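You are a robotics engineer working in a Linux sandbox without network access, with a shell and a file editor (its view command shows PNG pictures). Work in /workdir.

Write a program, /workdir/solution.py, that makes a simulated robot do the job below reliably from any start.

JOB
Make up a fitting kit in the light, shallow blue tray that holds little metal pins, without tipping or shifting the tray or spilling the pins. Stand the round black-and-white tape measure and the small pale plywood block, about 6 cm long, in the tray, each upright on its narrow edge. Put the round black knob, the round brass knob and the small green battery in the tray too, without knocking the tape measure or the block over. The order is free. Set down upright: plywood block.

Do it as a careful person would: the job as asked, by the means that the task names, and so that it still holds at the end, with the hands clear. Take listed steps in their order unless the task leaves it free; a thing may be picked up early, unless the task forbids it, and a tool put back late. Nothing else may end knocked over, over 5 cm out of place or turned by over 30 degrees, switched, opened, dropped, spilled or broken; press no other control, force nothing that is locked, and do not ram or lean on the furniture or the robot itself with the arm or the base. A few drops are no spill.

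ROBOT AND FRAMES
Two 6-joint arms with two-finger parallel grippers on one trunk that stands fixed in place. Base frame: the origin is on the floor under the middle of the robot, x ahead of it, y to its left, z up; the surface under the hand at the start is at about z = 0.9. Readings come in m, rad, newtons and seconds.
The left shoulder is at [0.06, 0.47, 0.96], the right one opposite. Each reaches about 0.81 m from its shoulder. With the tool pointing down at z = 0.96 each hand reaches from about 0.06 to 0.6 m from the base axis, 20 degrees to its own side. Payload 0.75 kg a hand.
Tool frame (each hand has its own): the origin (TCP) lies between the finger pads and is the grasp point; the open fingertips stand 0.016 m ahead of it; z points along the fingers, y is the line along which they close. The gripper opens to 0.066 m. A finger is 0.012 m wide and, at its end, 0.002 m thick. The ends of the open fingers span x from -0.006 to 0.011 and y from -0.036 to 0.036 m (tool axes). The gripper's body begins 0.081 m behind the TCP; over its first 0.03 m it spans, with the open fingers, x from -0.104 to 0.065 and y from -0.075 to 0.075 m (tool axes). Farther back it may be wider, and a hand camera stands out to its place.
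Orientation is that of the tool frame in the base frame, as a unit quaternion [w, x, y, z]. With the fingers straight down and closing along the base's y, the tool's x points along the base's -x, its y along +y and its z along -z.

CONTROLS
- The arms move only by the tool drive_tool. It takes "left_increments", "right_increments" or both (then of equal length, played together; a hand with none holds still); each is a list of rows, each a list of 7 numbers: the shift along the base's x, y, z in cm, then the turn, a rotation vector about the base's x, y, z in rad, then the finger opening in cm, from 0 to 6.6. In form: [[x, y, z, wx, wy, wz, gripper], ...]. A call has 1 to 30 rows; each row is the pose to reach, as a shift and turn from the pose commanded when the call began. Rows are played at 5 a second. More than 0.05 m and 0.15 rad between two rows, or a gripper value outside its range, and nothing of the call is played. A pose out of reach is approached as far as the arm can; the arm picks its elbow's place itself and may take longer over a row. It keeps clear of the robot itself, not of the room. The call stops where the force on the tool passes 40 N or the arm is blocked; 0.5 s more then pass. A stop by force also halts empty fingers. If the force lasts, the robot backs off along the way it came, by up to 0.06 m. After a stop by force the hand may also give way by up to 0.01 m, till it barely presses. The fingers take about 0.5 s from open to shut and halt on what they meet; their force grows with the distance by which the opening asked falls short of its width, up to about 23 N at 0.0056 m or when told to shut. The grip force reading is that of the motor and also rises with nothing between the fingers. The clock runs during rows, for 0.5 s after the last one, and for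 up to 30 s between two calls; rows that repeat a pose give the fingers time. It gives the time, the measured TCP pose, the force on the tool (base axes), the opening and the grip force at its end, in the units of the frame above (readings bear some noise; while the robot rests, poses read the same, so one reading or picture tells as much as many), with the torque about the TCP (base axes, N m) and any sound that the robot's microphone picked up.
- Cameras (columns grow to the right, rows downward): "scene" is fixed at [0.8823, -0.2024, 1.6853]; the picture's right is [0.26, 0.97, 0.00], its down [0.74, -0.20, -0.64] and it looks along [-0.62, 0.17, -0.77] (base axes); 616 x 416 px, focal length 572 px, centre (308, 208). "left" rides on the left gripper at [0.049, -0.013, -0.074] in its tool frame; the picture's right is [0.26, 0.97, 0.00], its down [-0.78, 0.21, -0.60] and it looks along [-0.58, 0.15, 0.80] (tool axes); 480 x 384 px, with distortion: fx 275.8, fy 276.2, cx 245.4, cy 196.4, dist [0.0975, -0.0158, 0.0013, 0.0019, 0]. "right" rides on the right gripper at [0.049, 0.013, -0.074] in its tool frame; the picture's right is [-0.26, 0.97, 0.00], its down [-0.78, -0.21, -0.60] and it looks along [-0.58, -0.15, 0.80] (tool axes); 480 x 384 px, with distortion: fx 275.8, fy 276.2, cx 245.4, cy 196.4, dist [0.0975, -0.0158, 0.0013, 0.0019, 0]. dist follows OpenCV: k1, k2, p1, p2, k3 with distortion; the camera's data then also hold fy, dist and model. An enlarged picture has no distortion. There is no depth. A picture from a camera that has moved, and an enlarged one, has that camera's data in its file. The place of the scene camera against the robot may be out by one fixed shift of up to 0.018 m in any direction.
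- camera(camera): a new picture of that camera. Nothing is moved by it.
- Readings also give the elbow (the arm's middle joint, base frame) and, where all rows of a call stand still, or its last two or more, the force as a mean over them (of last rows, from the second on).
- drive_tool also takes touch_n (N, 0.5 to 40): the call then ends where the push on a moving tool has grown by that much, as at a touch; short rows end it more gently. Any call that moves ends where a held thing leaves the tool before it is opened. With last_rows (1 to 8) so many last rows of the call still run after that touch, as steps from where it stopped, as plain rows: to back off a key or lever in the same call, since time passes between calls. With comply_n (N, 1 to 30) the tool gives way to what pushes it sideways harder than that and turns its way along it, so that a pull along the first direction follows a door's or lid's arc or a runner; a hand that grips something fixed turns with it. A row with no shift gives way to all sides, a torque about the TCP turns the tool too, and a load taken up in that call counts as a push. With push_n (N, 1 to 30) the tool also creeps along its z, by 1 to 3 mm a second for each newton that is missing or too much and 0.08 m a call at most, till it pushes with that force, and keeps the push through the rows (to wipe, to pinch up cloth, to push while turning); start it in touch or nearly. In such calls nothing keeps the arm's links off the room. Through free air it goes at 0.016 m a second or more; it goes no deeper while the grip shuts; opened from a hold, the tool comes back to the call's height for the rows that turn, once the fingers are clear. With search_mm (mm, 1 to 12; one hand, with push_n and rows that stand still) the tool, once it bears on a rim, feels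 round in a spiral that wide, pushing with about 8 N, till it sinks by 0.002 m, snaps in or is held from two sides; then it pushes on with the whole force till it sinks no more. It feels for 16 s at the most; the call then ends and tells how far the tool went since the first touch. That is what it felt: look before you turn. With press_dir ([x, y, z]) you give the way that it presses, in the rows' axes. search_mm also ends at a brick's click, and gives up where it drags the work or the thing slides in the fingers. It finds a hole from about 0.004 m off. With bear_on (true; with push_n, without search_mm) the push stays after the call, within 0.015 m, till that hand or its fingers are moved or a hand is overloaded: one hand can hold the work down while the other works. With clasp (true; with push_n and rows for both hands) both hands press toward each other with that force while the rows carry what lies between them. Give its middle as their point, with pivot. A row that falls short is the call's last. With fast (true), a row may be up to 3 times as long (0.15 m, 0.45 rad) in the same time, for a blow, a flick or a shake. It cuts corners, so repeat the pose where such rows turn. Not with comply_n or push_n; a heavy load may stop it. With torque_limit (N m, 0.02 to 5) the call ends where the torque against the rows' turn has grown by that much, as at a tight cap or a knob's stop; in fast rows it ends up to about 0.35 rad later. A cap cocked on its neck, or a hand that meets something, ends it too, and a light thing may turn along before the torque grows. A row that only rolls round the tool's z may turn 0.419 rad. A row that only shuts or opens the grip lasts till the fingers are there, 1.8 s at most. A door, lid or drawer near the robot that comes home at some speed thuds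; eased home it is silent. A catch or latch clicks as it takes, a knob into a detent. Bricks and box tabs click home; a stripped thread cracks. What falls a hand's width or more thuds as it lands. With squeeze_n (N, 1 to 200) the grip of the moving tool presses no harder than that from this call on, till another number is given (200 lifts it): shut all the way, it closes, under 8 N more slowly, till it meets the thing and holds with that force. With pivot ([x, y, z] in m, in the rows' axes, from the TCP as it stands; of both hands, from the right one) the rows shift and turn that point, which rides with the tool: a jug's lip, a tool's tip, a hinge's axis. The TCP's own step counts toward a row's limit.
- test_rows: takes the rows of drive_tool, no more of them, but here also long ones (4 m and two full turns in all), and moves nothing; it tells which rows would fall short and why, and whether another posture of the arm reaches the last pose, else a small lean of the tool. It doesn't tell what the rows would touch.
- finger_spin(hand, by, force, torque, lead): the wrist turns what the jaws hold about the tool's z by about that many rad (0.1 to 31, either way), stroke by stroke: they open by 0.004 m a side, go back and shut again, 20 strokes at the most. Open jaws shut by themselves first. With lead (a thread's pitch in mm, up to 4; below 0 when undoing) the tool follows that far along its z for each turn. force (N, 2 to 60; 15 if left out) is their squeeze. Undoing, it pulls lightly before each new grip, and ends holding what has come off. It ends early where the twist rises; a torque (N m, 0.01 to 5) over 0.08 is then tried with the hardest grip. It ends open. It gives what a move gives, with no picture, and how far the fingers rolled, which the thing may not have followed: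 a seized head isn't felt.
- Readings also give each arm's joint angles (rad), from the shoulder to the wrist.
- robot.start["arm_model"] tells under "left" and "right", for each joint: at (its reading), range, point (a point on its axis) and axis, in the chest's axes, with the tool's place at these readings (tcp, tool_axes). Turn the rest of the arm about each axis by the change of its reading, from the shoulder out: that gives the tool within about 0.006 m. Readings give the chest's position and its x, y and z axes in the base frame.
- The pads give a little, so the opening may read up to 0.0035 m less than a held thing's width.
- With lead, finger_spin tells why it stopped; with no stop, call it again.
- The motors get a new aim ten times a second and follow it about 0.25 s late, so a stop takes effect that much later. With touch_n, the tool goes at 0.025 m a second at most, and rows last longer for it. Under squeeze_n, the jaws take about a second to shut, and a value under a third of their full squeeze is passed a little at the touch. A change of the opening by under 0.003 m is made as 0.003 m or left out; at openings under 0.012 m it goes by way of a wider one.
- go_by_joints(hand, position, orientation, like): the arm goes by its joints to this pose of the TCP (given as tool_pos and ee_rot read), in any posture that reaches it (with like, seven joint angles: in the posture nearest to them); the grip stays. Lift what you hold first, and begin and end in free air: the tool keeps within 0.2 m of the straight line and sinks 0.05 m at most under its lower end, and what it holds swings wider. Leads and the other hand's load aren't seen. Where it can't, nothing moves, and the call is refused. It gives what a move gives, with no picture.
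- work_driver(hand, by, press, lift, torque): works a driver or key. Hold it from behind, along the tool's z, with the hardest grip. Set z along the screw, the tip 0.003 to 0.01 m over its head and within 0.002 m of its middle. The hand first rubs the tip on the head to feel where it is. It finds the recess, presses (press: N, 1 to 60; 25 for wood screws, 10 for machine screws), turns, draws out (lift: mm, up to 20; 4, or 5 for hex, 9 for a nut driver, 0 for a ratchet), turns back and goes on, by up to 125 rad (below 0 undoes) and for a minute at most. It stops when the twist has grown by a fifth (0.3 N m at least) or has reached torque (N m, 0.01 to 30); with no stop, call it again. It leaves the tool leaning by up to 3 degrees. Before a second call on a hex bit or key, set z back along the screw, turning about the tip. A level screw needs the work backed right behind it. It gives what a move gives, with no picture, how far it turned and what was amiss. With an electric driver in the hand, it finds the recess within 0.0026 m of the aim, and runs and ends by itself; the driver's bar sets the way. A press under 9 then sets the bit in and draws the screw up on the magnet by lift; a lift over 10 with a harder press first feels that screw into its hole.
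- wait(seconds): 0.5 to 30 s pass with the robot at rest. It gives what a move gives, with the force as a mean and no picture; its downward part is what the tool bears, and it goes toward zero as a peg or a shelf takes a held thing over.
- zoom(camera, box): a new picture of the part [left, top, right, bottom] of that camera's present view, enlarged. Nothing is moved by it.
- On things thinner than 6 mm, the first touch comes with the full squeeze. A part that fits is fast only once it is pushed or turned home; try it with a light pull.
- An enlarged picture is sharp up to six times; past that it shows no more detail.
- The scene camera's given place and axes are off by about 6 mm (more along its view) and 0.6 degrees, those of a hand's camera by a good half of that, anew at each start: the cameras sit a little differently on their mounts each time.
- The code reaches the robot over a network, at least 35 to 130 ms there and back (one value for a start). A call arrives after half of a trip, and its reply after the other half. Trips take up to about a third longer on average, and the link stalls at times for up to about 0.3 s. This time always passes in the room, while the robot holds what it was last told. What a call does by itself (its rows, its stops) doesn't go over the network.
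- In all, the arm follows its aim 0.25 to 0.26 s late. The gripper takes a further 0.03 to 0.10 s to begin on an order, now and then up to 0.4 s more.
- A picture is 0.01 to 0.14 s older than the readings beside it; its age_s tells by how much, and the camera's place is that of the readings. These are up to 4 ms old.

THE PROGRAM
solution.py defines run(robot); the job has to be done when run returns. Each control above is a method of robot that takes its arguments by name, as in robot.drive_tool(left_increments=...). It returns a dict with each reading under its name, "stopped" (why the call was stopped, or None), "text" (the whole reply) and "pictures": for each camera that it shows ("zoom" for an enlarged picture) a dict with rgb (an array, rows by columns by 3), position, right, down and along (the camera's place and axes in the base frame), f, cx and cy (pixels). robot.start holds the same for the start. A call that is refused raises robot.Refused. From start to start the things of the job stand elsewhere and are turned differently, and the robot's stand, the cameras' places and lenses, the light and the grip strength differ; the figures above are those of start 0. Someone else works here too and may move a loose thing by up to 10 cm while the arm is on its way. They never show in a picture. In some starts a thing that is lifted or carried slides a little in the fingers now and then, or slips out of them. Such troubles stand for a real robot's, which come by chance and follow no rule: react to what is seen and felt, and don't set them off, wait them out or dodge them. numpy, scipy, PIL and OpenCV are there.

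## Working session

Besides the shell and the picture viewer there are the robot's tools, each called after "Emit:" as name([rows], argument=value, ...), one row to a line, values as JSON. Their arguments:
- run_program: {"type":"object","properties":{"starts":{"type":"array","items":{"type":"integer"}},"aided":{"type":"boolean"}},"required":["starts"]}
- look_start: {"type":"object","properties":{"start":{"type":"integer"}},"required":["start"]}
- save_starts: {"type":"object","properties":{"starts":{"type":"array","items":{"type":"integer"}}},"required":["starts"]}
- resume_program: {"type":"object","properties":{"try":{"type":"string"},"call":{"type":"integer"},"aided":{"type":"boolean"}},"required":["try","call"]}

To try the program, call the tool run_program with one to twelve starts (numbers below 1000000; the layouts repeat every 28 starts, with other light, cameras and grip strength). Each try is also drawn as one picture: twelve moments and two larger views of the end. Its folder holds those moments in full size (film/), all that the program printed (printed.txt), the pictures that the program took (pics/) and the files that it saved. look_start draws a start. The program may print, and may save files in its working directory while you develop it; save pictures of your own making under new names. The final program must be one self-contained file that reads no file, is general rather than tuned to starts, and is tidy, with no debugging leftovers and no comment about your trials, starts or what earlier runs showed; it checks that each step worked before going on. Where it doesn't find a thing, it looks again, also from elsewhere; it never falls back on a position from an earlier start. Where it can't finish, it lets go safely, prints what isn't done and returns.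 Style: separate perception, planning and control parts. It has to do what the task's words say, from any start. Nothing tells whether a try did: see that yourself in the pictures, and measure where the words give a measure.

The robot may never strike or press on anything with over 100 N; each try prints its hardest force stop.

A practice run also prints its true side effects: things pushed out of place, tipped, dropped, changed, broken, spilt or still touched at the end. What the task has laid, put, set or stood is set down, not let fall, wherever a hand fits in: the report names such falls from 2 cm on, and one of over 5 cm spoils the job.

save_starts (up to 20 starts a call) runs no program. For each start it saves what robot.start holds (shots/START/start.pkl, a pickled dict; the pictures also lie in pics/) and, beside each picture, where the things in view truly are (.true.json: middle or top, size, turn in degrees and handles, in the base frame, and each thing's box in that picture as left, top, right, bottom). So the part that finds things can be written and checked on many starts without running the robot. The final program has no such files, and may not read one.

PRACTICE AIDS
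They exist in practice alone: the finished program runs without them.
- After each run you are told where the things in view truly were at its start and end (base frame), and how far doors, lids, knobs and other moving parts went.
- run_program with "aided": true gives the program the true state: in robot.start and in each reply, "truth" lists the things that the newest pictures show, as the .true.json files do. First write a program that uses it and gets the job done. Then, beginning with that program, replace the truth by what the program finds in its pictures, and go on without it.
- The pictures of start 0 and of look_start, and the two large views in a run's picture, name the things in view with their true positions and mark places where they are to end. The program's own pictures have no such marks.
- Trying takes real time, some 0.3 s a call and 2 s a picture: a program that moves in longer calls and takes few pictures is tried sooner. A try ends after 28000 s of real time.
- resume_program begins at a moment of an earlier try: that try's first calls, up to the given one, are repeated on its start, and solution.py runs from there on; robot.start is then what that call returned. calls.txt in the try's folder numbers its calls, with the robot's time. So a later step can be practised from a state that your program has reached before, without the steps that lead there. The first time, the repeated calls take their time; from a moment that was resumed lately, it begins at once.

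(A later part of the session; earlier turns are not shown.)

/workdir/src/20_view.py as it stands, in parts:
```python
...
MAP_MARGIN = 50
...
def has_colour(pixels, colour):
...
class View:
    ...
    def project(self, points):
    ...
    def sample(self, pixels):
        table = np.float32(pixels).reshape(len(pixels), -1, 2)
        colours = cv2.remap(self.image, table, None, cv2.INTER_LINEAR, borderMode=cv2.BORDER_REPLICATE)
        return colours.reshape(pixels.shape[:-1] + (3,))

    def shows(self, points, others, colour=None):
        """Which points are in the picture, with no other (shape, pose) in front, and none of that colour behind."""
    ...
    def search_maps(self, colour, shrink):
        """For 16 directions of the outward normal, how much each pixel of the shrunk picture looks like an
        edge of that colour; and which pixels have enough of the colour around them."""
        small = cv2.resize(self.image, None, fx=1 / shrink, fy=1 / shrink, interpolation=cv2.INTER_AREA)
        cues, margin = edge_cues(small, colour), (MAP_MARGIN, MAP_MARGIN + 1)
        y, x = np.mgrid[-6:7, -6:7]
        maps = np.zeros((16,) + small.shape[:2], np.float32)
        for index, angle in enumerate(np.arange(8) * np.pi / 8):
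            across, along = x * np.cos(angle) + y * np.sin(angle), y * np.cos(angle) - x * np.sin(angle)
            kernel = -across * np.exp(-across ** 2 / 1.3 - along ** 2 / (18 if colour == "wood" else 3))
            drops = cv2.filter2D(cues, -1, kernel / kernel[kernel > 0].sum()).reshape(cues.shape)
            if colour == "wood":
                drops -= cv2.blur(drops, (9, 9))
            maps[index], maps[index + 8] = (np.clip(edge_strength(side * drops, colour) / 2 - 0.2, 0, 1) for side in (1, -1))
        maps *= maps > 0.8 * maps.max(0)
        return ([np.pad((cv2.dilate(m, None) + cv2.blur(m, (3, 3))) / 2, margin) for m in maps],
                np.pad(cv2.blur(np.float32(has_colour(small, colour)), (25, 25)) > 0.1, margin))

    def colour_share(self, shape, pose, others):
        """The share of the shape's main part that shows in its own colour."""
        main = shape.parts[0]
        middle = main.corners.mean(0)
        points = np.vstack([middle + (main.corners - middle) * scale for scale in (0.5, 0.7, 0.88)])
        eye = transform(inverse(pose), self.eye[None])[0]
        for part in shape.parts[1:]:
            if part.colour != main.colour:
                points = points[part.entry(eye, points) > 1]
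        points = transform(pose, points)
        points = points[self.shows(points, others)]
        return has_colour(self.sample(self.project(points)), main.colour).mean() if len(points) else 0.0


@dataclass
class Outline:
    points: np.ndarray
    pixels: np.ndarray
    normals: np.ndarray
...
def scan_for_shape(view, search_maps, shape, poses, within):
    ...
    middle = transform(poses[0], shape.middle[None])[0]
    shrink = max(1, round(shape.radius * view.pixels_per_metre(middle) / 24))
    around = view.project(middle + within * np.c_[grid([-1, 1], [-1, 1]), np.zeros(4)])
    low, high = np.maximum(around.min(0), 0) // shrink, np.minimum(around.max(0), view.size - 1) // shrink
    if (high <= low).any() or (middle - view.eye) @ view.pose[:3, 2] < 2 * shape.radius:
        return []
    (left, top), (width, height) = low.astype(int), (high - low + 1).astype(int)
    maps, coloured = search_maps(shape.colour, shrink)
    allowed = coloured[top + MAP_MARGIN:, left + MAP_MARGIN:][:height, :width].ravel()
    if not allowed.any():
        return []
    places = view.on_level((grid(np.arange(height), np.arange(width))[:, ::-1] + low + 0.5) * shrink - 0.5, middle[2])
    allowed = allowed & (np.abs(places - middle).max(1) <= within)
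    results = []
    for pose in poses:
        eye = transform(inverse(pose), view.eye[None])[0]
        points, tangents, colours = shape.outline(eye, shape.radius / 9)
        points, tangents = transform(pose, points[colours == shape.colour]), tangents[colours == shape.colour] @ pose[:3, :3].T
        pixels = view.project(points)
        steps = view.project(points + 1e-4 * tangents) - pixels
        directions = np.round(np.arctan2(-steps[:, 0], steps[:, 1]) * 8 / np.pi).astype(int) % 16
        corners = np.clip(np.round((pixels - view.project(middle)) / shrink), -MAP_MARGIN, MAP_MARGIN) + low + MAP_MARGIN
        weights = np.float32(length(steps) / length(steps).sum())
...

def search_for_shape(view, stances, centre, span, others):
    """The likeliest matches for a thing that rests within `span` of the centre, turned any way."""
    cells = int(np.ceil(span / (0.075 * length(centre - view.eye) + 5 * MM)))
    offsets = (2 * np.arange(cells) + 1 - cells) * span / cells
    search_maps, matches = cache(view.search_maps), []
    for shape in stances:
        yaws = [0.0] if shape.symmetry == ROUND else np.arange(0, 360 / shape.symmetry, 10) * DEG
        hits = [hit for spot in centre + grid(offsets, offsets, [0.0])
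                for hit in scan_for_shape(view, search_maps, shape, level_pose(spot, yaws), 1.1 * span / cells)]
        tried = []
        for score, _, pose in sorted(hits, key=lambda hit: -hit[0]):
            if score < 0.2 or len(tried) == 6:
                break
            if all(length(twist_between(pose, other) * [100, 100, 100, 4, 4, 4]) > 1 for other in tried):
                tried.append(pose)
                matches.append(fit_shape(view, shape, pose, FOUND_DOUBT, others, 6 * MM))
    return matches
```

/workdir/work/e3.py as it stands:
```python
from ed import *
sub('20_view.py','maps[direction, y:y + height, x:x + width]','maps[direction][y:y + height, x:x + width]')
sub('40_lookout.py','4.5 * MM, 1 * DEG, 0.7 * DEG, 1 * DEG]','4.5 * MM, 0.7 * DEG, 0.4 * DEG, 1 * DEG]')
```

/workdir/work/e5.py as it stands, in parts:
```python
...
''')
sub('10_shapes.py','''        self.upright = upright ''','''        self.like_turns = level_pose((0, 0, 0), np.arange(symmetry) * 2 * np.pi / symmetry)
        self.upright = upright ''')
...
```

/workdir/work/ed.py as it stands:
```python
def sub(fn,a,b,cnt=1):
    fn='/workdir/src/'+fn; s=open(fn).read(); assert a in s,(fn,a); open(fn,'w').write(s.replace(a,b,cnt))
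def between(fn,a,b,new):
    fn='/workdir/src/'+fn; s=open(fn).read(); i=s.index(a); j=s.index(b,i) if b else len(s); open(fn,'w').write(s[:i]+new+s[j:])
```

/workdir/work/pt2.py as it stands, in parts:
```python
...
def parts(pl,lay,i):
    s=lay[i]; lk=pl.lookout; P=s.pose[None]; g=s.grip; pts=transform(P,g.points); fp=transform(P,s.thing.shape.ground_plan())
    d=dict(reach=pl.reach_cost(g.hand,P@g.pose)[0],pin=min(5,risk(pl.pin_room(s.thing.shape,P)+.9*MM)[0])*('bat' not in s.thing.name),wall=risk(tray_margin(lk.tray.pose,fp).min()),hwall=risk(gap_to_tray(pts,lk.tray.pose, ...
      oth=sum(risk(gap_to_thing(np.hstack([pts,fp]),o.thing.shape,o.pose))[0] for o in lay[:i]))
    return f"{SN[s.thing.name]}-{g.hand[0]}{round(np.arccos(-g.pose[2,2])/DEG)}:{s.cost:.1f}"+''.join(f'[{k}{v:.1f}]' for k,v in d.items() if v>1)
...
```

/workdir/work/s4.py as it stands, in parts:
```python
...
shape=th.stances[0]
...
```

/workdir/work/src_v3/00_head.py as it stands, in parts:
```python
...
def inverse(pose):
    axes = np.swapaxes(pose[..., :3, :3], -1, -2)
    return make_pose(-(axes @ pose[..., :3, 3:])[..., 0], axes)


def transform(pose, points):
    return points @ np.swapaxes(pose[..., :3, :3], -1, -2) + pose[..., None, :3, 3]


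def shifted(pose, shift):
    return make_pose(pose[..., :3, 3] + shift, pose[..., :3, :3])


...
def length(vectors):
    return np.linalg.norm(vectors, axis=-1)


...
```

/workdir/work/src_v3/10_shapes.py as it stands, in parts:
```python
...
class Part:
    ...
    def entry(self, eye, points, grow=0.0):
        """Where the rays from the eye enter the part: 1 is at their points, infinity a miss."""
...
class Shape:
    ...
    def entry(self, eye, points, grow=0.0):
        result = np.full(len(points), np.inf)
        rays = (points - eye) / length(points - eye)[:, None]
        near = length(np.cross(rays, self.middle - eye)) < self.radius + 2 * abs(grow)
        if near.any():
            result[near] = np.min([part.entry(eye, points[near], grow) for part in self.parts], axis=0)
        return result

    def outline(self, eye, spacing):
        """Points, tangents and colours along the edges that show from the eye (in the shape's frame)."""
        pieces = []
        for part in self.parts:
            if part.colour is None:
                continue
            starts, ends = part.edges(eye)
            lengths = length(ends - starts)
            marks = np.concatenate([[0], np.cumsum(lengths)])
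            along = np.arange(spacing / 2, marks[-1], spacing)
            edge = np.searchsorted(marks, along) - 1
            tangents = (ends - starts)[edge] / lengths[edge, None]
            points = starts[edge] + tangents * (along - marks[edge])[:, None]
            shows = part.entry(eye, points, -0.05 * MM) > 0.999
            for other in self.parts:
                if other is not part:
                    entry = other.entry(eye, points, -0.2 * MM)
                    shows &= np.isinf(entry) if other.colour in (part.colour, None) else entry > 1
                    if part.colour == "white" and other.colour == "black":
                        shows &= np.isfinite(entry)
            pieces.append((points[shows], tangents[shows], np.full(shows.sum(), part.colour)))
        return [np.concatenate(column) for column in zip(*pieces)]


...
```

```bash
cd /workdir/work; cp -r ../src src_v4; cat > e6.py <<'E'
from ed import *
sub('10_shapes.py','''    def outline(self, eye, spacing):
        """Points, tangents''','''    def patches(self, eye):
        """Points within the main part that no part of another colour hides from the eye."""
        main = self.parts[0]
        middle = main.corners.mean(0)
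        points = np.vstack([middle + (main.corners - middle) * scale for scale in (0.5, 0.7, 0.88)])
        for part in self.parts[1:]:
            if part.colour != main.colour:
                points = points[part.entry(eye, points) > 1]
        return points

    def outline(self, eye, spacing):
        """Points, tangents''')
between('20_view.py','''        main = shape.parts[0]
''','''

@dataclass
class Outline''','''        points = transform(pose, shape.patches(transform(inverse(pose), self.eye[None])[0]))
        points = points[self.shows(points, others)]
        return has_colour(self.sample(self.project(points)), shape.colour).mean() if len(points) else 0.0
''')
sub('20_view.py','''edge of that colour; and which pixels have enough of the colour around them."""''','''edge of that colour; and which pixels have the colour."""''')
sub('20_view.py','''                np.pad(cv2.blur(np.float32(has_colour(small, colour)), (25, 25)) > 0.1, margin))''','''                np.pad(np.float32(has_colour(small, colour)), margin))''')
sub('20_view.py','''    allowed = coloured[top + MAP_MARGIN:, left + MAP_MARGIN:][:height, :width].ravel()
''','''    allowed = cv2.blur(coloured, (25, 25))[top + MAP_MARGIN:, left + MAP_MARGIN:][:height, :width].ravel() > 0.1
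''')
between('20_view.py','''    results = []
    for pose in poses:''','''

def search_for_shape''','''
    def weighted_mean(layers, pixels, weights):
        corners = np.clip(np.round((pixels - view.project(middle)) / shrink), -MAP_MARGIN, MAP_MARGIN) + low + MAP_MARGIN
        return sum(weight * layer[y:y + height, x:x + width]
                   for weight, layer, (x, y) in zip(np.float32(weights / weights.sum()), layers, corners.astype(int))).ravel()

    results = []
    for pose in poses:
        eye = transform(inverse(pose), view.eye[None])[0]
        points, tangents, colours = shape.outline(eye, shape.radius / 9)
        points, tangents = transform(pose, points[colours == shape.colour]), tangents[colours == shape.colour] @ pose[:3, :3].T
        pixels = view.project(points)
        steps = view.project(points + 1e-4 * tangents) - pixels
        directions = np.round(np.arctan2(-steps[:, 0], steps[:, 1]) * 8 / np.pi).astype(int) % 16
        scores = weighted_mean([maps[direction] for direction in directions], pixels, length(steps)) * allowed
        patches = shape.patches(eye)
        patches = view.project(transform(pose, patches[np.linspace(0, len(patches) - 1, 24).astype(int)]))
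        scores *= np.minimum(0.3 + weighted_mean([coloured] * len(patches), patches, np.ones(len(patches))), 1)
        results.append((scores.max(), shape, shifted(pose, places[scores.argmax()] - middle)))
    return results
''')
E
PYTHONPATH=. python e6.py && ../build.sh && python s4.py | head -60
```

```text
1956 solution.py
{'name': 'plywood sample', 'centre': [0.497, 0.112, 0.925], 'size': [0.018, 0.06, 0.05], 'yaw': 124.0, 'tilt': 0, 'foot_top_z': [0.9, 0.95]}
[540.3 -32.9 900. ] -7.348457840221404 [0.544, -0.032, 0.917]
[0.3 0.  0.9] 2 1336.8852842720955
   0 0.6 [476. -97.] 170 
   1 0.56 [474. -98.] 160 
   2 0.55 [398.  39.] 70 
   3 0.55 [476.  47.] 170 
   4 0.54 [367.  17.] 80 
   5 0.54 [365.  21.] 90 
   6 0.54 [444.  47.] 160 
   7 0.53 [437.  53.] 150 
[0.3 0.3 0.9] 2 1346.8755727755336
   0 0.55 [365. 298.] 100 
   1 0.54 [388. 279.] 130 
   2 0.52 [370. 292.] 110 
   3 0.52 [374. 287.] 120 
   4 0.51 [364. 315.] 90 
   5 0.51 [387. 255.] 10 
   6 0.49 [374. 247.] 60 
   7 0.49 [368. 251.] 50 
[0.6 0.  0.9] 3 1333.0533598028187
   0 0.77 [494. 111.] 30 *
   1 0.76 [494. 111.] 40 *
   2 0.75 [632.  28.] 170 
   3 0.71 [610.  30.] 0 
   4 0.67 [549.  38.] 0 
   5 0.67 [639.  28.] 170 
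   6 0.67 [657. -76.] 90 
   7 0.67 [494. 111.] 20 *
   12 0.64 [492. 110.] 50 *
   22 0.58 [496. 109.] 60 *
   25 0.58 [498. 109.] 70 *
[0.6 0.3 0.9] 2 1511.6526583411105
   0 0.57 [612. 176.] 90 
   1 0.56 [622. 186.] 80 
   2 0.56 [638. 154.] 160 
   3 0.55 [636. 150.] 170 
   4 0.54 [638. 153.] 0 
   5 0.52 [608. 178.] 70 
   6 0.5 [626. 303.] 80 
   7 0.49 [610. 177.] 60 
   42 0.31 [489. 127.] 140 *
```

```bash
cd /workdir/work; time python s1.py '013_*' '011_*' '009_*' '007_start[5789]' '007_start1[01]' 2>&1 | cut -c1-200
```

```text
013_start122 [] [3, 1, 1, 3, 2] 20 9 [1.0] [0.83, 0.0, 0.0, 0.0, 0.0] [0.97] [1.0] [0.98] [0.99]
013_start123 [] [6, 3, 5, 9, 5] 21 11 [1.0] [0.8, 0.0, 0.0, 0.0, 0.8, 0.0] [0.97] [1.0] [0.83] [0.68]
013_start144 [] [3, 1, 3, 3, 4] 16 10 [1.0] [0.96] [0.95] [1.0] [0.99] [1.0]
011_start33 [] [3, 1, 1, 3, 2] 21 12 [1.0] [0.86, 0.0, 0.87, 0.0, 0.0, 0.0] [0.98] [1.0] [1.0] [1.0]
011_start37 [] [2, 1, 1, 3, 3] 21 13 [1.0] [0.83, 0.0, 0.0, 0.0, 0.84, 0.0] [0.92] [1.0] [1.0] [0.99]
011_start46 [] [2, 1, 1, 2, 2] 21 11 [1.0] [0.87, 0.68, 0.87, 0.0, 0.0, 0.0] [0.98] [1.0] [1.0] [1.0]
011_start47 [] [3, 3, 7, 1, 2] 19 11 [1.0] [0.79, 0.0, 0.79, 0.0] [0.95] [1.0] [1.0] [1.0]
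011_start48 [] [2, 1, 3, 3, 2] 21 14 [1.0] [0.86, 0.0, 0.0, 0.0, 0.0, 0.0] [0.95] [1.0] [1.0] [1.0]
011_start49 [] [2, 3, 2, 1, 1] 20 12 [0.99] [0.86, 0.0, 0.89, 0.0, 0.0] [0.96] [1.0] [0.95] [0.99]
011_start50 [] [4, 0, 1, 3, 2] 21 11 [1.0] [0.81, 0.0, 0.0, 0.0, 0.0, 0.0] [0.97] [1.0] [0.99] [1.0]
011_start51 [] [2, 0, 1, 3, 3] 14 8 [1.0] [0.94] [0.94] [1.0] [1.0] [1.0]
011_start52 [] [4, 3, 5, 5, 2] 21 12 [1.0] [0.84, 0.0, 0.0, 0.0, 0.67, 0.0] [0.96] [1.0] [0.96] [1.0]
011_start53 [] [5, 1, 5, 4, 2] 21 10 [0.9] [0.84, 0.0, 0.0, 0.0, 0.0, 0.98] [0.96] [1.0] [1.0] [1.0]
011_start54 [] [2, 3, 1, 1, 1] 20 10 [1.0] [0.84, 0.73, 0.0, 0.0, 0.0] [0.91] [1.0] [1.0] [0.99]
011_start55 [] [3, 2, 1, 4, 2] 20 12 [1.0] [0.78, 0.0, 0.0, 0.0, 0.0] [0.97] [1.0] [0.99] [1.0]
009_start0 [] [2, 2, 3, 1, 1] 16 10 [1.0] [0.9] [0.93] [1.0] [1.0] [0.99]
009_start1 [] [2, 1, 2, 4, 3] 16 10 [1.0] [0.96] [0.99] [1.0] [1.0] [0.97]
009_start2 [] [3, 2, 1, 3, 2] 21 11 [1.0] [0.82, 0.0, 0.0, 0.0, 0.83, 0.0] [0.94] [1.0] [1.0] [1.0]
009_start3 [] [3, 3, 2, 3, 3] 21 11 [1.0] [0.82, 0.0, 0.0, 0.0, 0.83, 0.82] [0.97] [1.0] [0.96] [1.0]
009_start4 [] [2, 1, 1, 1, 1] 20 10 [1.0] [0.82, 0.0, 0.82, 0.0, 0.0] [0.98] [1.0] [1.0] [0.99]
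009_start6 [] [3, 3, 5, 4, 1] 16 10 [1.0] [0.92] [0.98] [1.0] [0.85] [1.0]
009_start12 [] [4, 3, 4, 3, 3] 19 10 [0.97] [0.82, 0.0, 0.0, 0.0] [0.96] [1.0] [1.0] [1.0]
009_start13 [] [2, 3, 4, 2, 2] 21 10 [1.0] [0.91] [0.87, 0.86, 0.0, 0.0, 0.0, 0.0] [1.0] [1.0] [0.99]
009_start14 [] [2, 3, 3, 1, 0] 14 8 [0.99] [0.9] [0.96] [1.0] [0.85] [0.91]
009_start15 [] [5, 3, 4, 4, 4] 16 10 [1.0] [0.92] [0.96] [1.0] [1.0] [1.0]
009_start16 [] [4, 0, 1, 4, 4] 21 13 [1.0] [0.77, 0.0, 0.0, 0.0, 0.0, 0.0] [0.91] [0.99] [1.0] [1.0]
009_start17 [] [3, 2, 3, 4, 2] 21 12 [1.0] [0.75, 0.0, 0.0, 0.0, 0.0, 0.0] [0.95] [1.0] [1.0] [0.97]
007_start7 [] [3, 1, 2, 3, 3] 16 10 [1.0] [0.94] [0.96] [1.0] [1.0] [0.97]
007_start8 [] [3, 4, 2, 4, 1] 25 11 [1.0] [0.86, 0.8, 0.86, 0.78, 0.83] [0.85, 0.0, 0.0, 0.0, 0.0, 0.0] [1.0] [0.99] [1.0]
007_start9 [] [2, 2, 2, 1, 0] 18 9 [0.99] [0.85, 0.0, 0.85] [0.98] [1.0] [1.0] [0.96]
007_start10 [] [4, 2, 2, 5, 4] 21 11 [1.0] [0.89, 0.0, 0.72, 0.0, 0.0, 0.0] [0.93] [1.0] [1.0] [1.0]
007_start11 [] [3, 2, 6, 7, 3] 16 10 [1.0] [0.95] [0.97] [1.0] [1.0] [0.81]
real	2m55.538s
user	5m40.859s
sys	0m5.634s
```

```bash
cd /workdir; cat src/50_plan.py
```

```text
# ======================================================================================
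# Planning, part 1: clearances, grips and paths.
# Everything on the bench counts as a column, so a pose that is clear can be left straight up.
# Choices are ranked by a cost in which 1 is a slight risk and NO_GO or more rules them out.
# ======================================================================================

NO_GO = 100.0
STOPOVER_COST = 1.5
CLUTTER_HEIGHT = 24 * MM  # of the boards and other flat things that lie about
TALLEST = 70 * MM
HEADROOM = 22 * MM  # under a load, which may slide down in the fingers
HOVER = RIM_HEIGHT + 15 * MM
SIDE_PLAY = 5 * MM  # between each open finger and the thing
LEANS = np.arange(-35, 56, 5) * DEG
STRETCHED = 0.75  # with less bend (rad) in the elbow, the arm is hard to steer


def risk(gap):
    return np.where(gap > 1 * MM, 8 * np.exp(-np.abs(gap) / (2.5 * MM)), NO_GO - gap / MM)


def least_gap(beside, above):
    return np.where((beside > 0) & (above > 0), np.hypot(beside, above), np.maximum(beside, above)).min(-1)


def gap_to_thing(points, shape, pose):
    local = (points - pose[..., None, :3, 3]) @ pose[..., :3, :3]
    return least_gap(shape.flat_distance(local), local[..., 2] - shape.high[2])


def gap_to_tray(points, tray_pose, inside):
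    margin = tray_margin(tray_pose, points)
    return least_gap(margin if inside else -margin - WALL, points[..., 2] - BENCH_Z - RIM_HEIGHT)


BODY_POINTS = 42


def hand_points(hand, opening):
    """Points that outline the hand in the tool's frame: first the body's, then the fingers'."""
    rail, _, camera, housing = ((part.corners.min(0), part.corners.max(0)) for part in HAND_BODIES[hand].parts)
    body = [grid(*map(np.linspace, high, low, counts))
            for (low, high), counts in ((rail, (3, 7, 1)), (camera, (2, 3, 2)), (housing, (3, 3, 1)))]
    blade = finger_pair(opening).parts[2].corners
    finger = np.vstack([*(np.linspace(blade[k], blade[k + 4], 11 if k % 2 else 5) for k in range(4)),
                        grid([30 * MM], [opening / 2, opening / 2 + 24 * MM], [-32 * MM])])
    return np.vstack([*body, finger, finger * [1, -1, 1]])


@dataclass(eq=False)
class Grip:
    """A way to hold a shape: the tool's pose and the open hand's outline, both in the shape's frame."""
    hand: str
    shape: Shape
    pose: np.ndarray
    points: np.ndarray
    width: float
    cost: float

    @property
    def opening(self):
        return min(self.width + 2 * SIDE_PLAY, FULL_OPENING)

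    def backed_off(self, share=1.0):
        """The tool's pose drawn back along the fingers; at a share of 1 they are well above the thing."""
        distance = (self.shape.high[2] - self.pose[2, 3] + 34 * MM) / max(-self.pose[2, 2], 0.7)
        return shifted(self.pose, -self.pose[:3, 2] * distance * share)

    @property
    def swept(self):
        """The hand's outline on its way in along the fingers."""
        return np.vstack([self.points + (self.backed_off(share) - self.pose)[:3, 3] for share in (0, 0.3, 0.65, 1)])

    def moved(self, pose):
        return replace(self, pose=pose @ self.pose, points=transform(pose, self.points))


@cache
def grips_on(shape):
    """Grips that close level across the shape, with every lean about the line of closing.
    Unless the hand leans so far that it needs the height, they go deep, which leaves the thing room to slide."""
    grips = []
    for quarter in {ROUND: [0], 1: [0, 2], 2: [0, 1, 2, 3]}[shape.symmetry]:
        across = 1 - quarter % 2
        width, hold = 2 * shape.high[across], shape.hold * (np.arange(3) != across)
        if width < FULL_OPENING - 5 * MM:
            for hand in HANDS:
                points = hand_points(hand, min(width + 2 * SIDE_PLAY, FULL_OPENING))
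                for lean, axes in zip(LEANS, tool_axes(quarter * np.pi / 2, LEANS)):
                    depth = np.interp(lean, [35 * DEG, 45 * DEG], [7 * MM, 0])
                    hold[2] = max(shape.hold[2] - depth, 14 * MM, shape.high[2] - 24 * MM)
                    pose = make_pose(hold - axes @ PAD, axes)
                    cost = 0.8 * (lean - 5 * DEG) ** 2 + max(width - 40 * MM, 0) / (8 * MM)
                    grips.append(Grip(hand, shape, pose, transform(pose, points), width, cost))
    return grips


def resting_pose(thing):
    """The thing's pose, made level unless it is plainly tilted."""
    if tilt_of(thing.pose) > 10 * DEG:
        return thing.pose
    axes = turn_about(2, yaw_of(thing.pose))
    return make_pose(transform(thing.pose, thing.shape.hold[None])[0] - axes @ thing.shape.hold, axes)


def plan_path(survey, hand, start, goal, points, obstacles, least_height):
    """Tool poses that lead from above the start to above the goal, as low as the obstacles allow.
    The tool goes straight if it can; else the wrist swings about the shoulder, on one of several arcs."""
    kinematics, ends = survey.kinematics[hand], np.array([start, goal])
    wrists = ends[:, :3, 3] - ends[:, :3, 2] * kinematics.hand - kinematics.shoulder
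    yaws = bearing(wrists) + wrapped(yaw_of(ends) - bearing(wrists))
    leans = turn_about(2, -yaws) @ ends[:, :3, :3]
    shares, radii, bearings, heights, yaws = np.linspace(*np.c_[[0, 1], length(wrists[:, :2]), bearing(wrists), ends[:, 2, 3], yaws], 61).T
    axes = turn_about(2, yaws) @ [rotation(share * rotation_vector(leans[1] @ leans[0].T)) @ leans[0] for share in shares]
    line = np.linspace(*ends[:, :2, 3], len(shares))
    arcs = [(radii + bulge * MM * np.sin(np.pi * shares))[:, None] * np.c_[np.cos(bearings), np.sin(bearings)]
            + kinematics.shoulder[:2] + axes[:, :2, 2] * kinematics.hand for bulge in (0, -30, 30, -60, 60, -100, 100, -150)]
    for height, beside, above in ((least_height, 18 * MM, HEADROOM), (RIM_HEIGHT, 14 * MM, 17 * MM), (RIM_HEIGHT, 4 * MM, 10 * MM)):
        paths = []
        for track in (line, *((line + arc) / 2 for arc in arcs[:5]), *arcs):
            poses = make_pose(np.c_[track, heights], axes)
            swept = transform(poses, points)
            ground = np.full(swept.shape[:2], BENCH_Z + height)
            for thing in obstacles:
                over = thing.shape.flat_distance(transform(inverse(level_pose(thing.middle, yaw_of(thing.pose))), swept)) < beside
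                ground[over] = np.maximum(ground[over], transform(thing.pose, thing.shape.corners)[:, 2].max())
            needed = ndimage.maximum_filter1d(heights + np.maximum(ground + above - swept[..., 2], 0).max(1), 3)
            poses[:, 2, 3] = np.minimum(np.maximum.accumulate(needed), np.maximum.accumulate(needed[::-1])[::-1])
            joints = survey.joints_for(hand, poses)
            if kinematics.slack(joints).min() > -0.06 and np.abs(np.diff(joints, axis=0)).max() < 0.4:
                stretch = np.maximum(STRETCHED - kinematics.bend(joints), 0).mean()
                paths.append((poses[:, 2, 3].max() + 0.25 * length(track - line).max() + 0.2 * stretch, poses))
        if paths:
            return min(paths, key=lambda path: path[0])[1]
    return None


def viewing_poses(survey, hand, target):
    """Tool poses within reach, well above the bench, from which the target shows between the open fingers."""
    eye = survey.mounts[hand][:3, 3]
    sight = np.array([12, 0, 16]) * MM - eye
    turns, leans, distances = grid(np.arange(-75, 76, 15) * DEG, np.arange(-20, 36, 7) * DEG, np.arange(0.22, 0.37, 0.03)).T
    axes = tool_axes(bearing(target - survey.kinematics[hand].shoulder) + turns, leans)
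    poses = make_pose(target - (axes @ (eye + distances[:, None] * sight / length(sight))[..., None])[..., 0], axes)
    easy = (survey.slack(hand, poses) > 0.1) & (survey.bend(hand, poses) > STRETCHED)
    return poses[easy & (poses[:, 2, 3] > BENCH_Z + 0.125) & (poses[:, 0, 3] > 0.22)]


def most_telling(survey, hand, poses, tray, pins):
    """The viewing pose that would tell most about the arm's errors and about the unseen part of the tray's floor."""
    unseen = pins.cells[::4, ::4][pins.seen[::4, ::4] == 0]
    worths = []
    for pose, joints in zip(poses, survey.joints_for(hand, poses)):
        eye = transform(inverse(tray.pose) @ pose, survey.mounts[hand][None, :3, 3])[0]
        noise = np.repeat([1 * MM, 0.4 * DEG], 3) * (length(eye) / 0.25) ** 2
        doubt = survey.doubt((hand, joints), tray.stay) / np.outer(noise, noise)
        worths.append(np.linalg.slogdet(np.eye(6) + doubt)[1] + 0.01 * (TRAY_WALLS.entry(eye, unseen) > 1).sum())
    return poses[np.argmax(worths)]


# ======================================================================================
# Planning, part 2: where in the tray each thing goes, in which grip and in what order.
# ======================================================================================

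@dataclass(eq=False)
class Transfer:
    """One pick and place. The grip refers to `frame`, a pose within the thing's frame as it rests now."""
    thing: Thing
    frame: np.ndarray
    grip: Grip
    target: np.ndarray
    into_tray: bool

    @property
    def source(self):
        return resting_pose(self.thing) @ self.frame


class Spots:
    """Ways to set one thing down: for each a grip, a pose, a cost and the outline of hand and thing."""

    def __init__(self, shape, grips, poses, costs):
        self.shape, self.grips, self.poses, self.costs = shape, grips, poses, costs
        outlines = np.array([np.vstack([grip.points, shape.ground_plan()]) for grip in grips_on(shape)])
        self.points = transform(poses, outlines[grips]).astype(np.float32)


@dataclass(eq=False)
class Step:
    """One thing's part in a layout, which is a list of steps in their order."""
    thing: Thing
    grip: Grip
    pose: np.ndarray
    cost: float


class LayoutSearch:
    """Looks for an order, and for each thing a grip and a pose in the tray, that all go together.
    A thing that has no place is left out."""

    def __init__(self, planner, things):
        self.planner, self.things, self.random = planner, things, planner.random
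        self.fixed = [other for other in planner.lookout.resting() if other not in things]
        self.pick_costs = {thing: planner.pick_costs(thing) for thing in things}
        self.stopovers = {thing: planner.stopovers(thing, thing.shape) for thing in things}

    def total(self, layout):
        return sum(step.cost for step in layout) + NO_GO * (len(self.things) - len(layout))

    def grip_costs(self, thing, later=()):
        """What it costs to get the thing into each grip, at once or after a stopover, while the later things still wait."""
        counted = [True] + [other in self.fixed or other in later for other in self.planner.lookout.resting(thing)]
        return np.minimum(self.pick_costs[thing][counted].sum(0).min(1), [cost for cost, _ in self.stopovers[thing]])

    def transfer_for(self, step):
        """The transfer that takes this step, or the stopover that has to come before it."""
        index = grips_on(step.thing.shape).index(step.grip)
        costs = self.pick_costs[step.thing].sum(0)[index]
        detour_cost, detour = self.stopovers[step.thing][index]
        if detour_cost < costs.min():
            return detour
        return Transfer(step.thing, step.thing.shape.like_turns[costs.argmin()], step.grip, step.pose, True)

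    def spots(self, thing, poses, chance):
        return self.planner.spots_among(thing, poses, self.fixed, self.grip_costs(thing), chance)

    def improve(self, order, spots, chosen, chances):
        """Move each thing in turn to its best spot among the others, by less and less chance."""
        for chance in chances:
            layout = []
            for rank, thing in enumerate(order):
                own = spots[thing]
                costs = own.costs + self.grip_costs(thing, order[rank + 1:])[own.grips]
                for step in layout:
                    costs += risk(gap_to_thing(own.points, step.thing.shape, np.float32(step.pose)))
                    costs += 0.15 * (step.thing.must_stand and not thing.must_stand)
                hindrance = sum(risk(gap_to_thing(spots[other].points[chosen[other]], thing.shape, np.float32(own.poses)))
                                for other in order[rank + 1:] if other in chosen)
                best = chosen[thing] = np.argmin(costs + hindrance - chance * self.random.gumbel(size=len(costs)))
                layout.append(Step(thing, grips_on(thing.shape)[own.grips[best]], own.poses[best], costs[best]))
        return layout

    def refined(self, layout, shift, turn):
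        spots = {step.thing: self.spots(step.thing, self.planner.scattered(step.pose, 150, shift, turn), 0.3) for step in layout}
        chosen = {step.thing: np.abs((spots[step.thing].poses - step.pose) * [1, 1, 1, 30]).sum((1, 2)).argmin()
                  for step in layout if len(spots[step.thing].costs)}
        return self.improve(list(chosen), spots, chosen, (0.1, 0, 0, 0))

    def best(self, earlier):
        """The earlier layout, adjusted, if it still serves; else the best of it and of many new drafts."""
        kept = self.refined(earlier, 4 * MM, 8 * DEG)
        if self.total(kept) < min(sum(step.cost for step in earlier) + 1, NO_GO):
            return kept
        spots = {}
        for thing in self.things:
            places = self.random.uniform(-1, 1, (20000, 3)) * [*(TRAY_HALF - 15 * MM), np.pi]
            poses = level_pose(np.c_[places[:, :2], np.full(len(places), FLOOR_HEIGHT)], places[:, 2])
            spots[thing] = self.spots(thing, self.planner.lookout.tray.pose @ poses, 1.0)
        things = [thing for thing in self.things if len(spots[thing].costs)]
        drafts = [self.improve(list(self.random.permutation(things)), spots, {}, (1.0, 0.4, 0, 0)) for _ in range(len(things) ** 3 + 2)]
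        for count, shift, turn in ((8, 7 * MM, 14 * DEG), (3, 4 * MM, 8 * DEG)):
            drafts = [self.refined(draft, shift, turn) for draft in sorted(drafts, key=self.total)[:count]]
        return min([kept, *drafts], key=self.total)


class Planner:
    def __init__(self, survey, lookout):
        self.survey, self.lookout = survey, lookout
        self.random = np.random.default_rng(0)
        self.layout = []

    def reach_cost(self, hand, poses):
        kinematics = self.survey.kinematics[hand]
        down, hovering = (self.survey.joints_for(hand, shifted(poses, height * UP)) for height in (0, HOVER))
        slack = np.minimum(kinematics.slack(down), kinematics.slack(hovering))
        stretch = np.interp(kinematics.bend(hovering), [0.3, 0.45, STRETCHED + 0.05], [3, 0.5, 0])
        return np.where(slack > 0, 1.5 * np.exp(-np.abs(slack) / 0.06) + stretch, NO_GO)

    def hand_cost(self, grip, poses, inside, obstacles):
        """The cost of having the open hand in this grip, for each of these poses of the thing."""
        costs = self.reach_cost(grip.hand, poses @ grip.pose)
        usable = costs < NO_GO
        points = transform(poses[usable], grip.points)
        costs[usable] += (risk(gap_to_tray(points, self.lookout.tray.pose, inside))
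                          + np.interp(points[:, :BODY_POINTS, 2].min(1) - BENCH_Z - CLUTTER_HEIGHT,
                                      np.array([-16, -15, 0, 4, 10]) * MM, [NO_GO, 12, 6, 1, 0])
                          + sum(risk(gap_to_thing(points, other.shape, other.pose)) for other in obstacles))
        return costs

    def pick_costs(self, thing):
        """For each grip and each turn at which the thing looks the same, the cost of picking it up:
        first by itself, and then what each of the other things adds to that."""
        obstacles = self.lookout.resting(thing)
        poses, inside = resting_pose(thing) @ thing.shape.like_turns, tray_margin(self.lookout.tray.pose, thing.middle) > 0
        costs = []
        for grip in grips_on(thing.shape):
            approach = transform(poses, grip.swept)
            twist = self.survey.joints_for(grip.hand, poses @ grip.pose)[:, 5]
            costs.append([self.hand_cost(grip, poses, inside, ()) + 0.03 * twist ** 2
                          + NO_GO * (self.survey.slack(grip.hand, poses @ grip.backed_off()) < 0),
                          *(risk(gap_to_thing(approach, other.shape, other.pose) - 2 * MM) for other in obstacles)])
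        return np.swapaxes(costs, 0, 1)

    def pin_room(self, shape, poses):
        """How far the shape's foot is from the nearest pin; negative if it covers one."""
        foot = shape.ground_plan(PIN_HEIGHT)
        return (self.lookout.pins.room(self.lookout.tray.pose, transform(poses, foot)) - depth_within(foot, foot)).min(-1)

    def footing_cost(self, thing, poses, obstacles):
        """The cost of the thing's resting at these poses in the tray. Only what can't topple may lie on pins."""
        shape = thing.shape
        points = transform(poses, shape.ground_plan())
        on_pins = NO_GO if thing.must_stand else 4.0 if shape.symmetry == ROUND or shape.high[2] > 2 * shape.high[1] else 0.7
        return (np.minimum(risk(self.pin_room(shape, poses) + 0.9 * MM), on_pins)
                + risk(tray_margin(self.lookout.tray.pose, points).min(-1))
                + sum(risk(gap_to_thing(points, other.shape, other.pose)) for other in obstacles))

    def luckiest(self, costs, count, chance):
        """The indices of about the cheapest, with a chance for others."""
        ranks = np.argsort(costs - chance * self.random.gumbel(size=len(costs)))[:count]
        return ranks[costs[ranks] < NO_GO]

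    def spots_among(self, thing, poses, obstacles, grip_costs, chance):
        footing = self.footing_cost(thing, poses, obstacles)
        kept = self.luckiest(footing, 900, 2 * chance)
        grips = np.flatnonzero(grip_costs < NO_GO)
        costs = np.array([footing[kept] + grip.cost + self.hand_cost(grip, poses[kept], True, obstacles)
                          for grip in np.array(grips_on(thing.shape))[grips]]).reshape(len(grips), len(kept))
        rows, columns = np.divmod(self.luckiest((costs + grip_costs[grips, None]).ravel(), 900, chance), max(len(kept), 1))
        return Spots(thing.shape, grips[rows], poses[kept[columns]], costs[rows, columns])

    def scattered(self, pose, count, shift, turn):
        """The level pose itself, and others around it."""
        steps = self.random.normal(size=(count, 3)) * self.random.random((count, 1)) * (np.arange(count) > 0)[:, None]
        return level_pose(pose[:3, 3] + steps * [shift, shift, 0], yaw_of(pose) + steps[:, 2] * turn)

    def bench_places(self, thing, shape):
        """Poses on the free bench, among the places where things have stood or nearer the robot, and their costs."""
        lookout = self.lookout
        known = np.vstack([transform(lookout.tray.pose, TRAY_WALLS.corners), *(stay.pose[:3, 3] for stay in self.survey.stays)])
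        known = np.vstack([known, known - [0.1, 0, 0]])
        places = self.random.uniform([*known[:, :2].min(0), BENCH_Z], [*known[:, :2].max(0), BENCH_Z], (8000, 3))
        places = places[depth_within(known, places) > 0]
        poses = level_pose(places, self.random.uniform(-np.pi, np.pi, len(places)))
        points = transform(poses, shape.ground_plan())
        room = np.maximum(lookout.bench.room(np.eye(4), points), 25 * MM - thing.shape.flat_distance(transform(inverse(thing.pose), points)))
        costs = (risk(room.min(-1) / 2 - 3 * MM) + risk(gap_to_tray(points, lookout.tray.pose, False) / 3)
                 + sum(risk(gap_to_thing(points, other.shape, other.pose) / 3) for other in lookout.resting(thing))
                 + 2 * length(places - thing.middle) + 2 * length(places - lookout.tray.middle) + 2 * length(places[:, :2]))
        kept = self.luckiest(costs, 600, 0.5)
        return poses[kept], costs[kept]

    def stopovers(self, thing, shape):
        """For each grip on the shape: the cost of getting the thing into it by way of a free place on the bench,
        and the transfer to that place. If the shape is the upright stance of a thing that lies, this stands it up."""
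        others, (poses, costs) = self.lookout.resting(thing), self.bench_places(thing, shape)
        frame = np.eye(4) if shape is thing.shape else thing.shape.upright
        firsts, arrivals = [], []
        for grip, picks in zip(grips_on(thing.shape), self.pick_costs(thing).sum(0)):
            grip = replace(grip.moved(inverse(frame)), shape=shape)
            if picks.min() < NO_GO and grip.pose[2, 2] < -0.55:
                firsts.append((thing.shape.like_turns[picks.argmin()] @ frame, grip))
                arrivals.append(STOPOVER_COST + costs + picks.min() + grip.cost + self.hand_cost(grip, poses, False, others))
        if not np.size(arrivals):
            return [(NO_GO, None)] * len(grips_on(shape))
        options = []
        for grip in grips_on(shape):
            totals = arrivals + self.hand_cost(replace(grip, points=grip.swept), poses, False, others)
            first, place = np.unravel_index(totals.argmin(), totals.shape)
            options.append((totals.min(), Transfer(thing, *firsts[first], poses[place], False)))
        return options

    def next_transfer(self, things):
        """What to do next toward having these things in the tray; None if nothing can be done for any."""
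        things = [thing for thing in things if grips_on(thing.shape)]
        fallen = [thing for thing in things if thing.must_stand and thing.shape is not thing.stances[0]]
        for thing in fallen:
            cost, transfer = min(self.stopovers(thing, thing.stances[0]), key=lambda option: option[0])
            if cost < NO_GO:
                return transfer
        search = LayoutSearch(self, [thing for thing in things if thing not in fallen])
        self.layout = search.best([step for step in self.layout if step.thing in search.things])
        return search.transfer_for(self.layout[0]) if self.layout else None

    def landing(self, transfer, load_pose):
        """The tool's pose for setting the load down at or near the target, as it sits in the fingers now:
        level if the arm can manage that, else on an edge. None if it can't be done there."""
        grip, others = transfer.grip, self.lookout.resting()
        poses = self.scattered(transfer.target, 200, 4 * MM, 6 * DEG)
        costs = length(poses[:, :3, 3] - transfer.target[:3, 3]) / (4 * MM) + np.abs(wrapped(yaw_of(poses) - yaw_of(poses[0]))) / (8 * DEG)
        if transfer.into_tray:
            costs += self.footing_cost(transfer.thing, poses, others)
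            poses[:, 2, 3] += PIN_HEIGHT * (self.pin_room(grip.shape, poses) < 0.5 * MM)
        else:
            costs += sum(risk(gap_to_thing(transform(poses, grip.shape.ground_plan()), other.shape, other.pose)) for other in others)
        slide = inverse(grip.pose @ load_pose)
        options = []
        for swing in np.linspace(0, 1, 5)[:, None] * rotation_vector(slide[:3, :3].T):
            tilt = make_pose(-(grip.shape.corners @ rotation(swing)[2]).min() * UP, rotation(swing))
            held = grip.moved(tilt @ slide)
            held = held.moved(make_pose(max(1.5 * MM - held.points[:, 2].min(), 0) * UP))
            totals = costs + (length(swing) / (6 * DEG)) ** 2 + self.hand_cost(held, poses, transfer.into_tray, others)
            options.append((totals.min(), poses[totals.argmin()] @ held.pose))
        cost, pose = min(options, key=lambda option: option[0])
        return pose if cost < NO_GO else None
```

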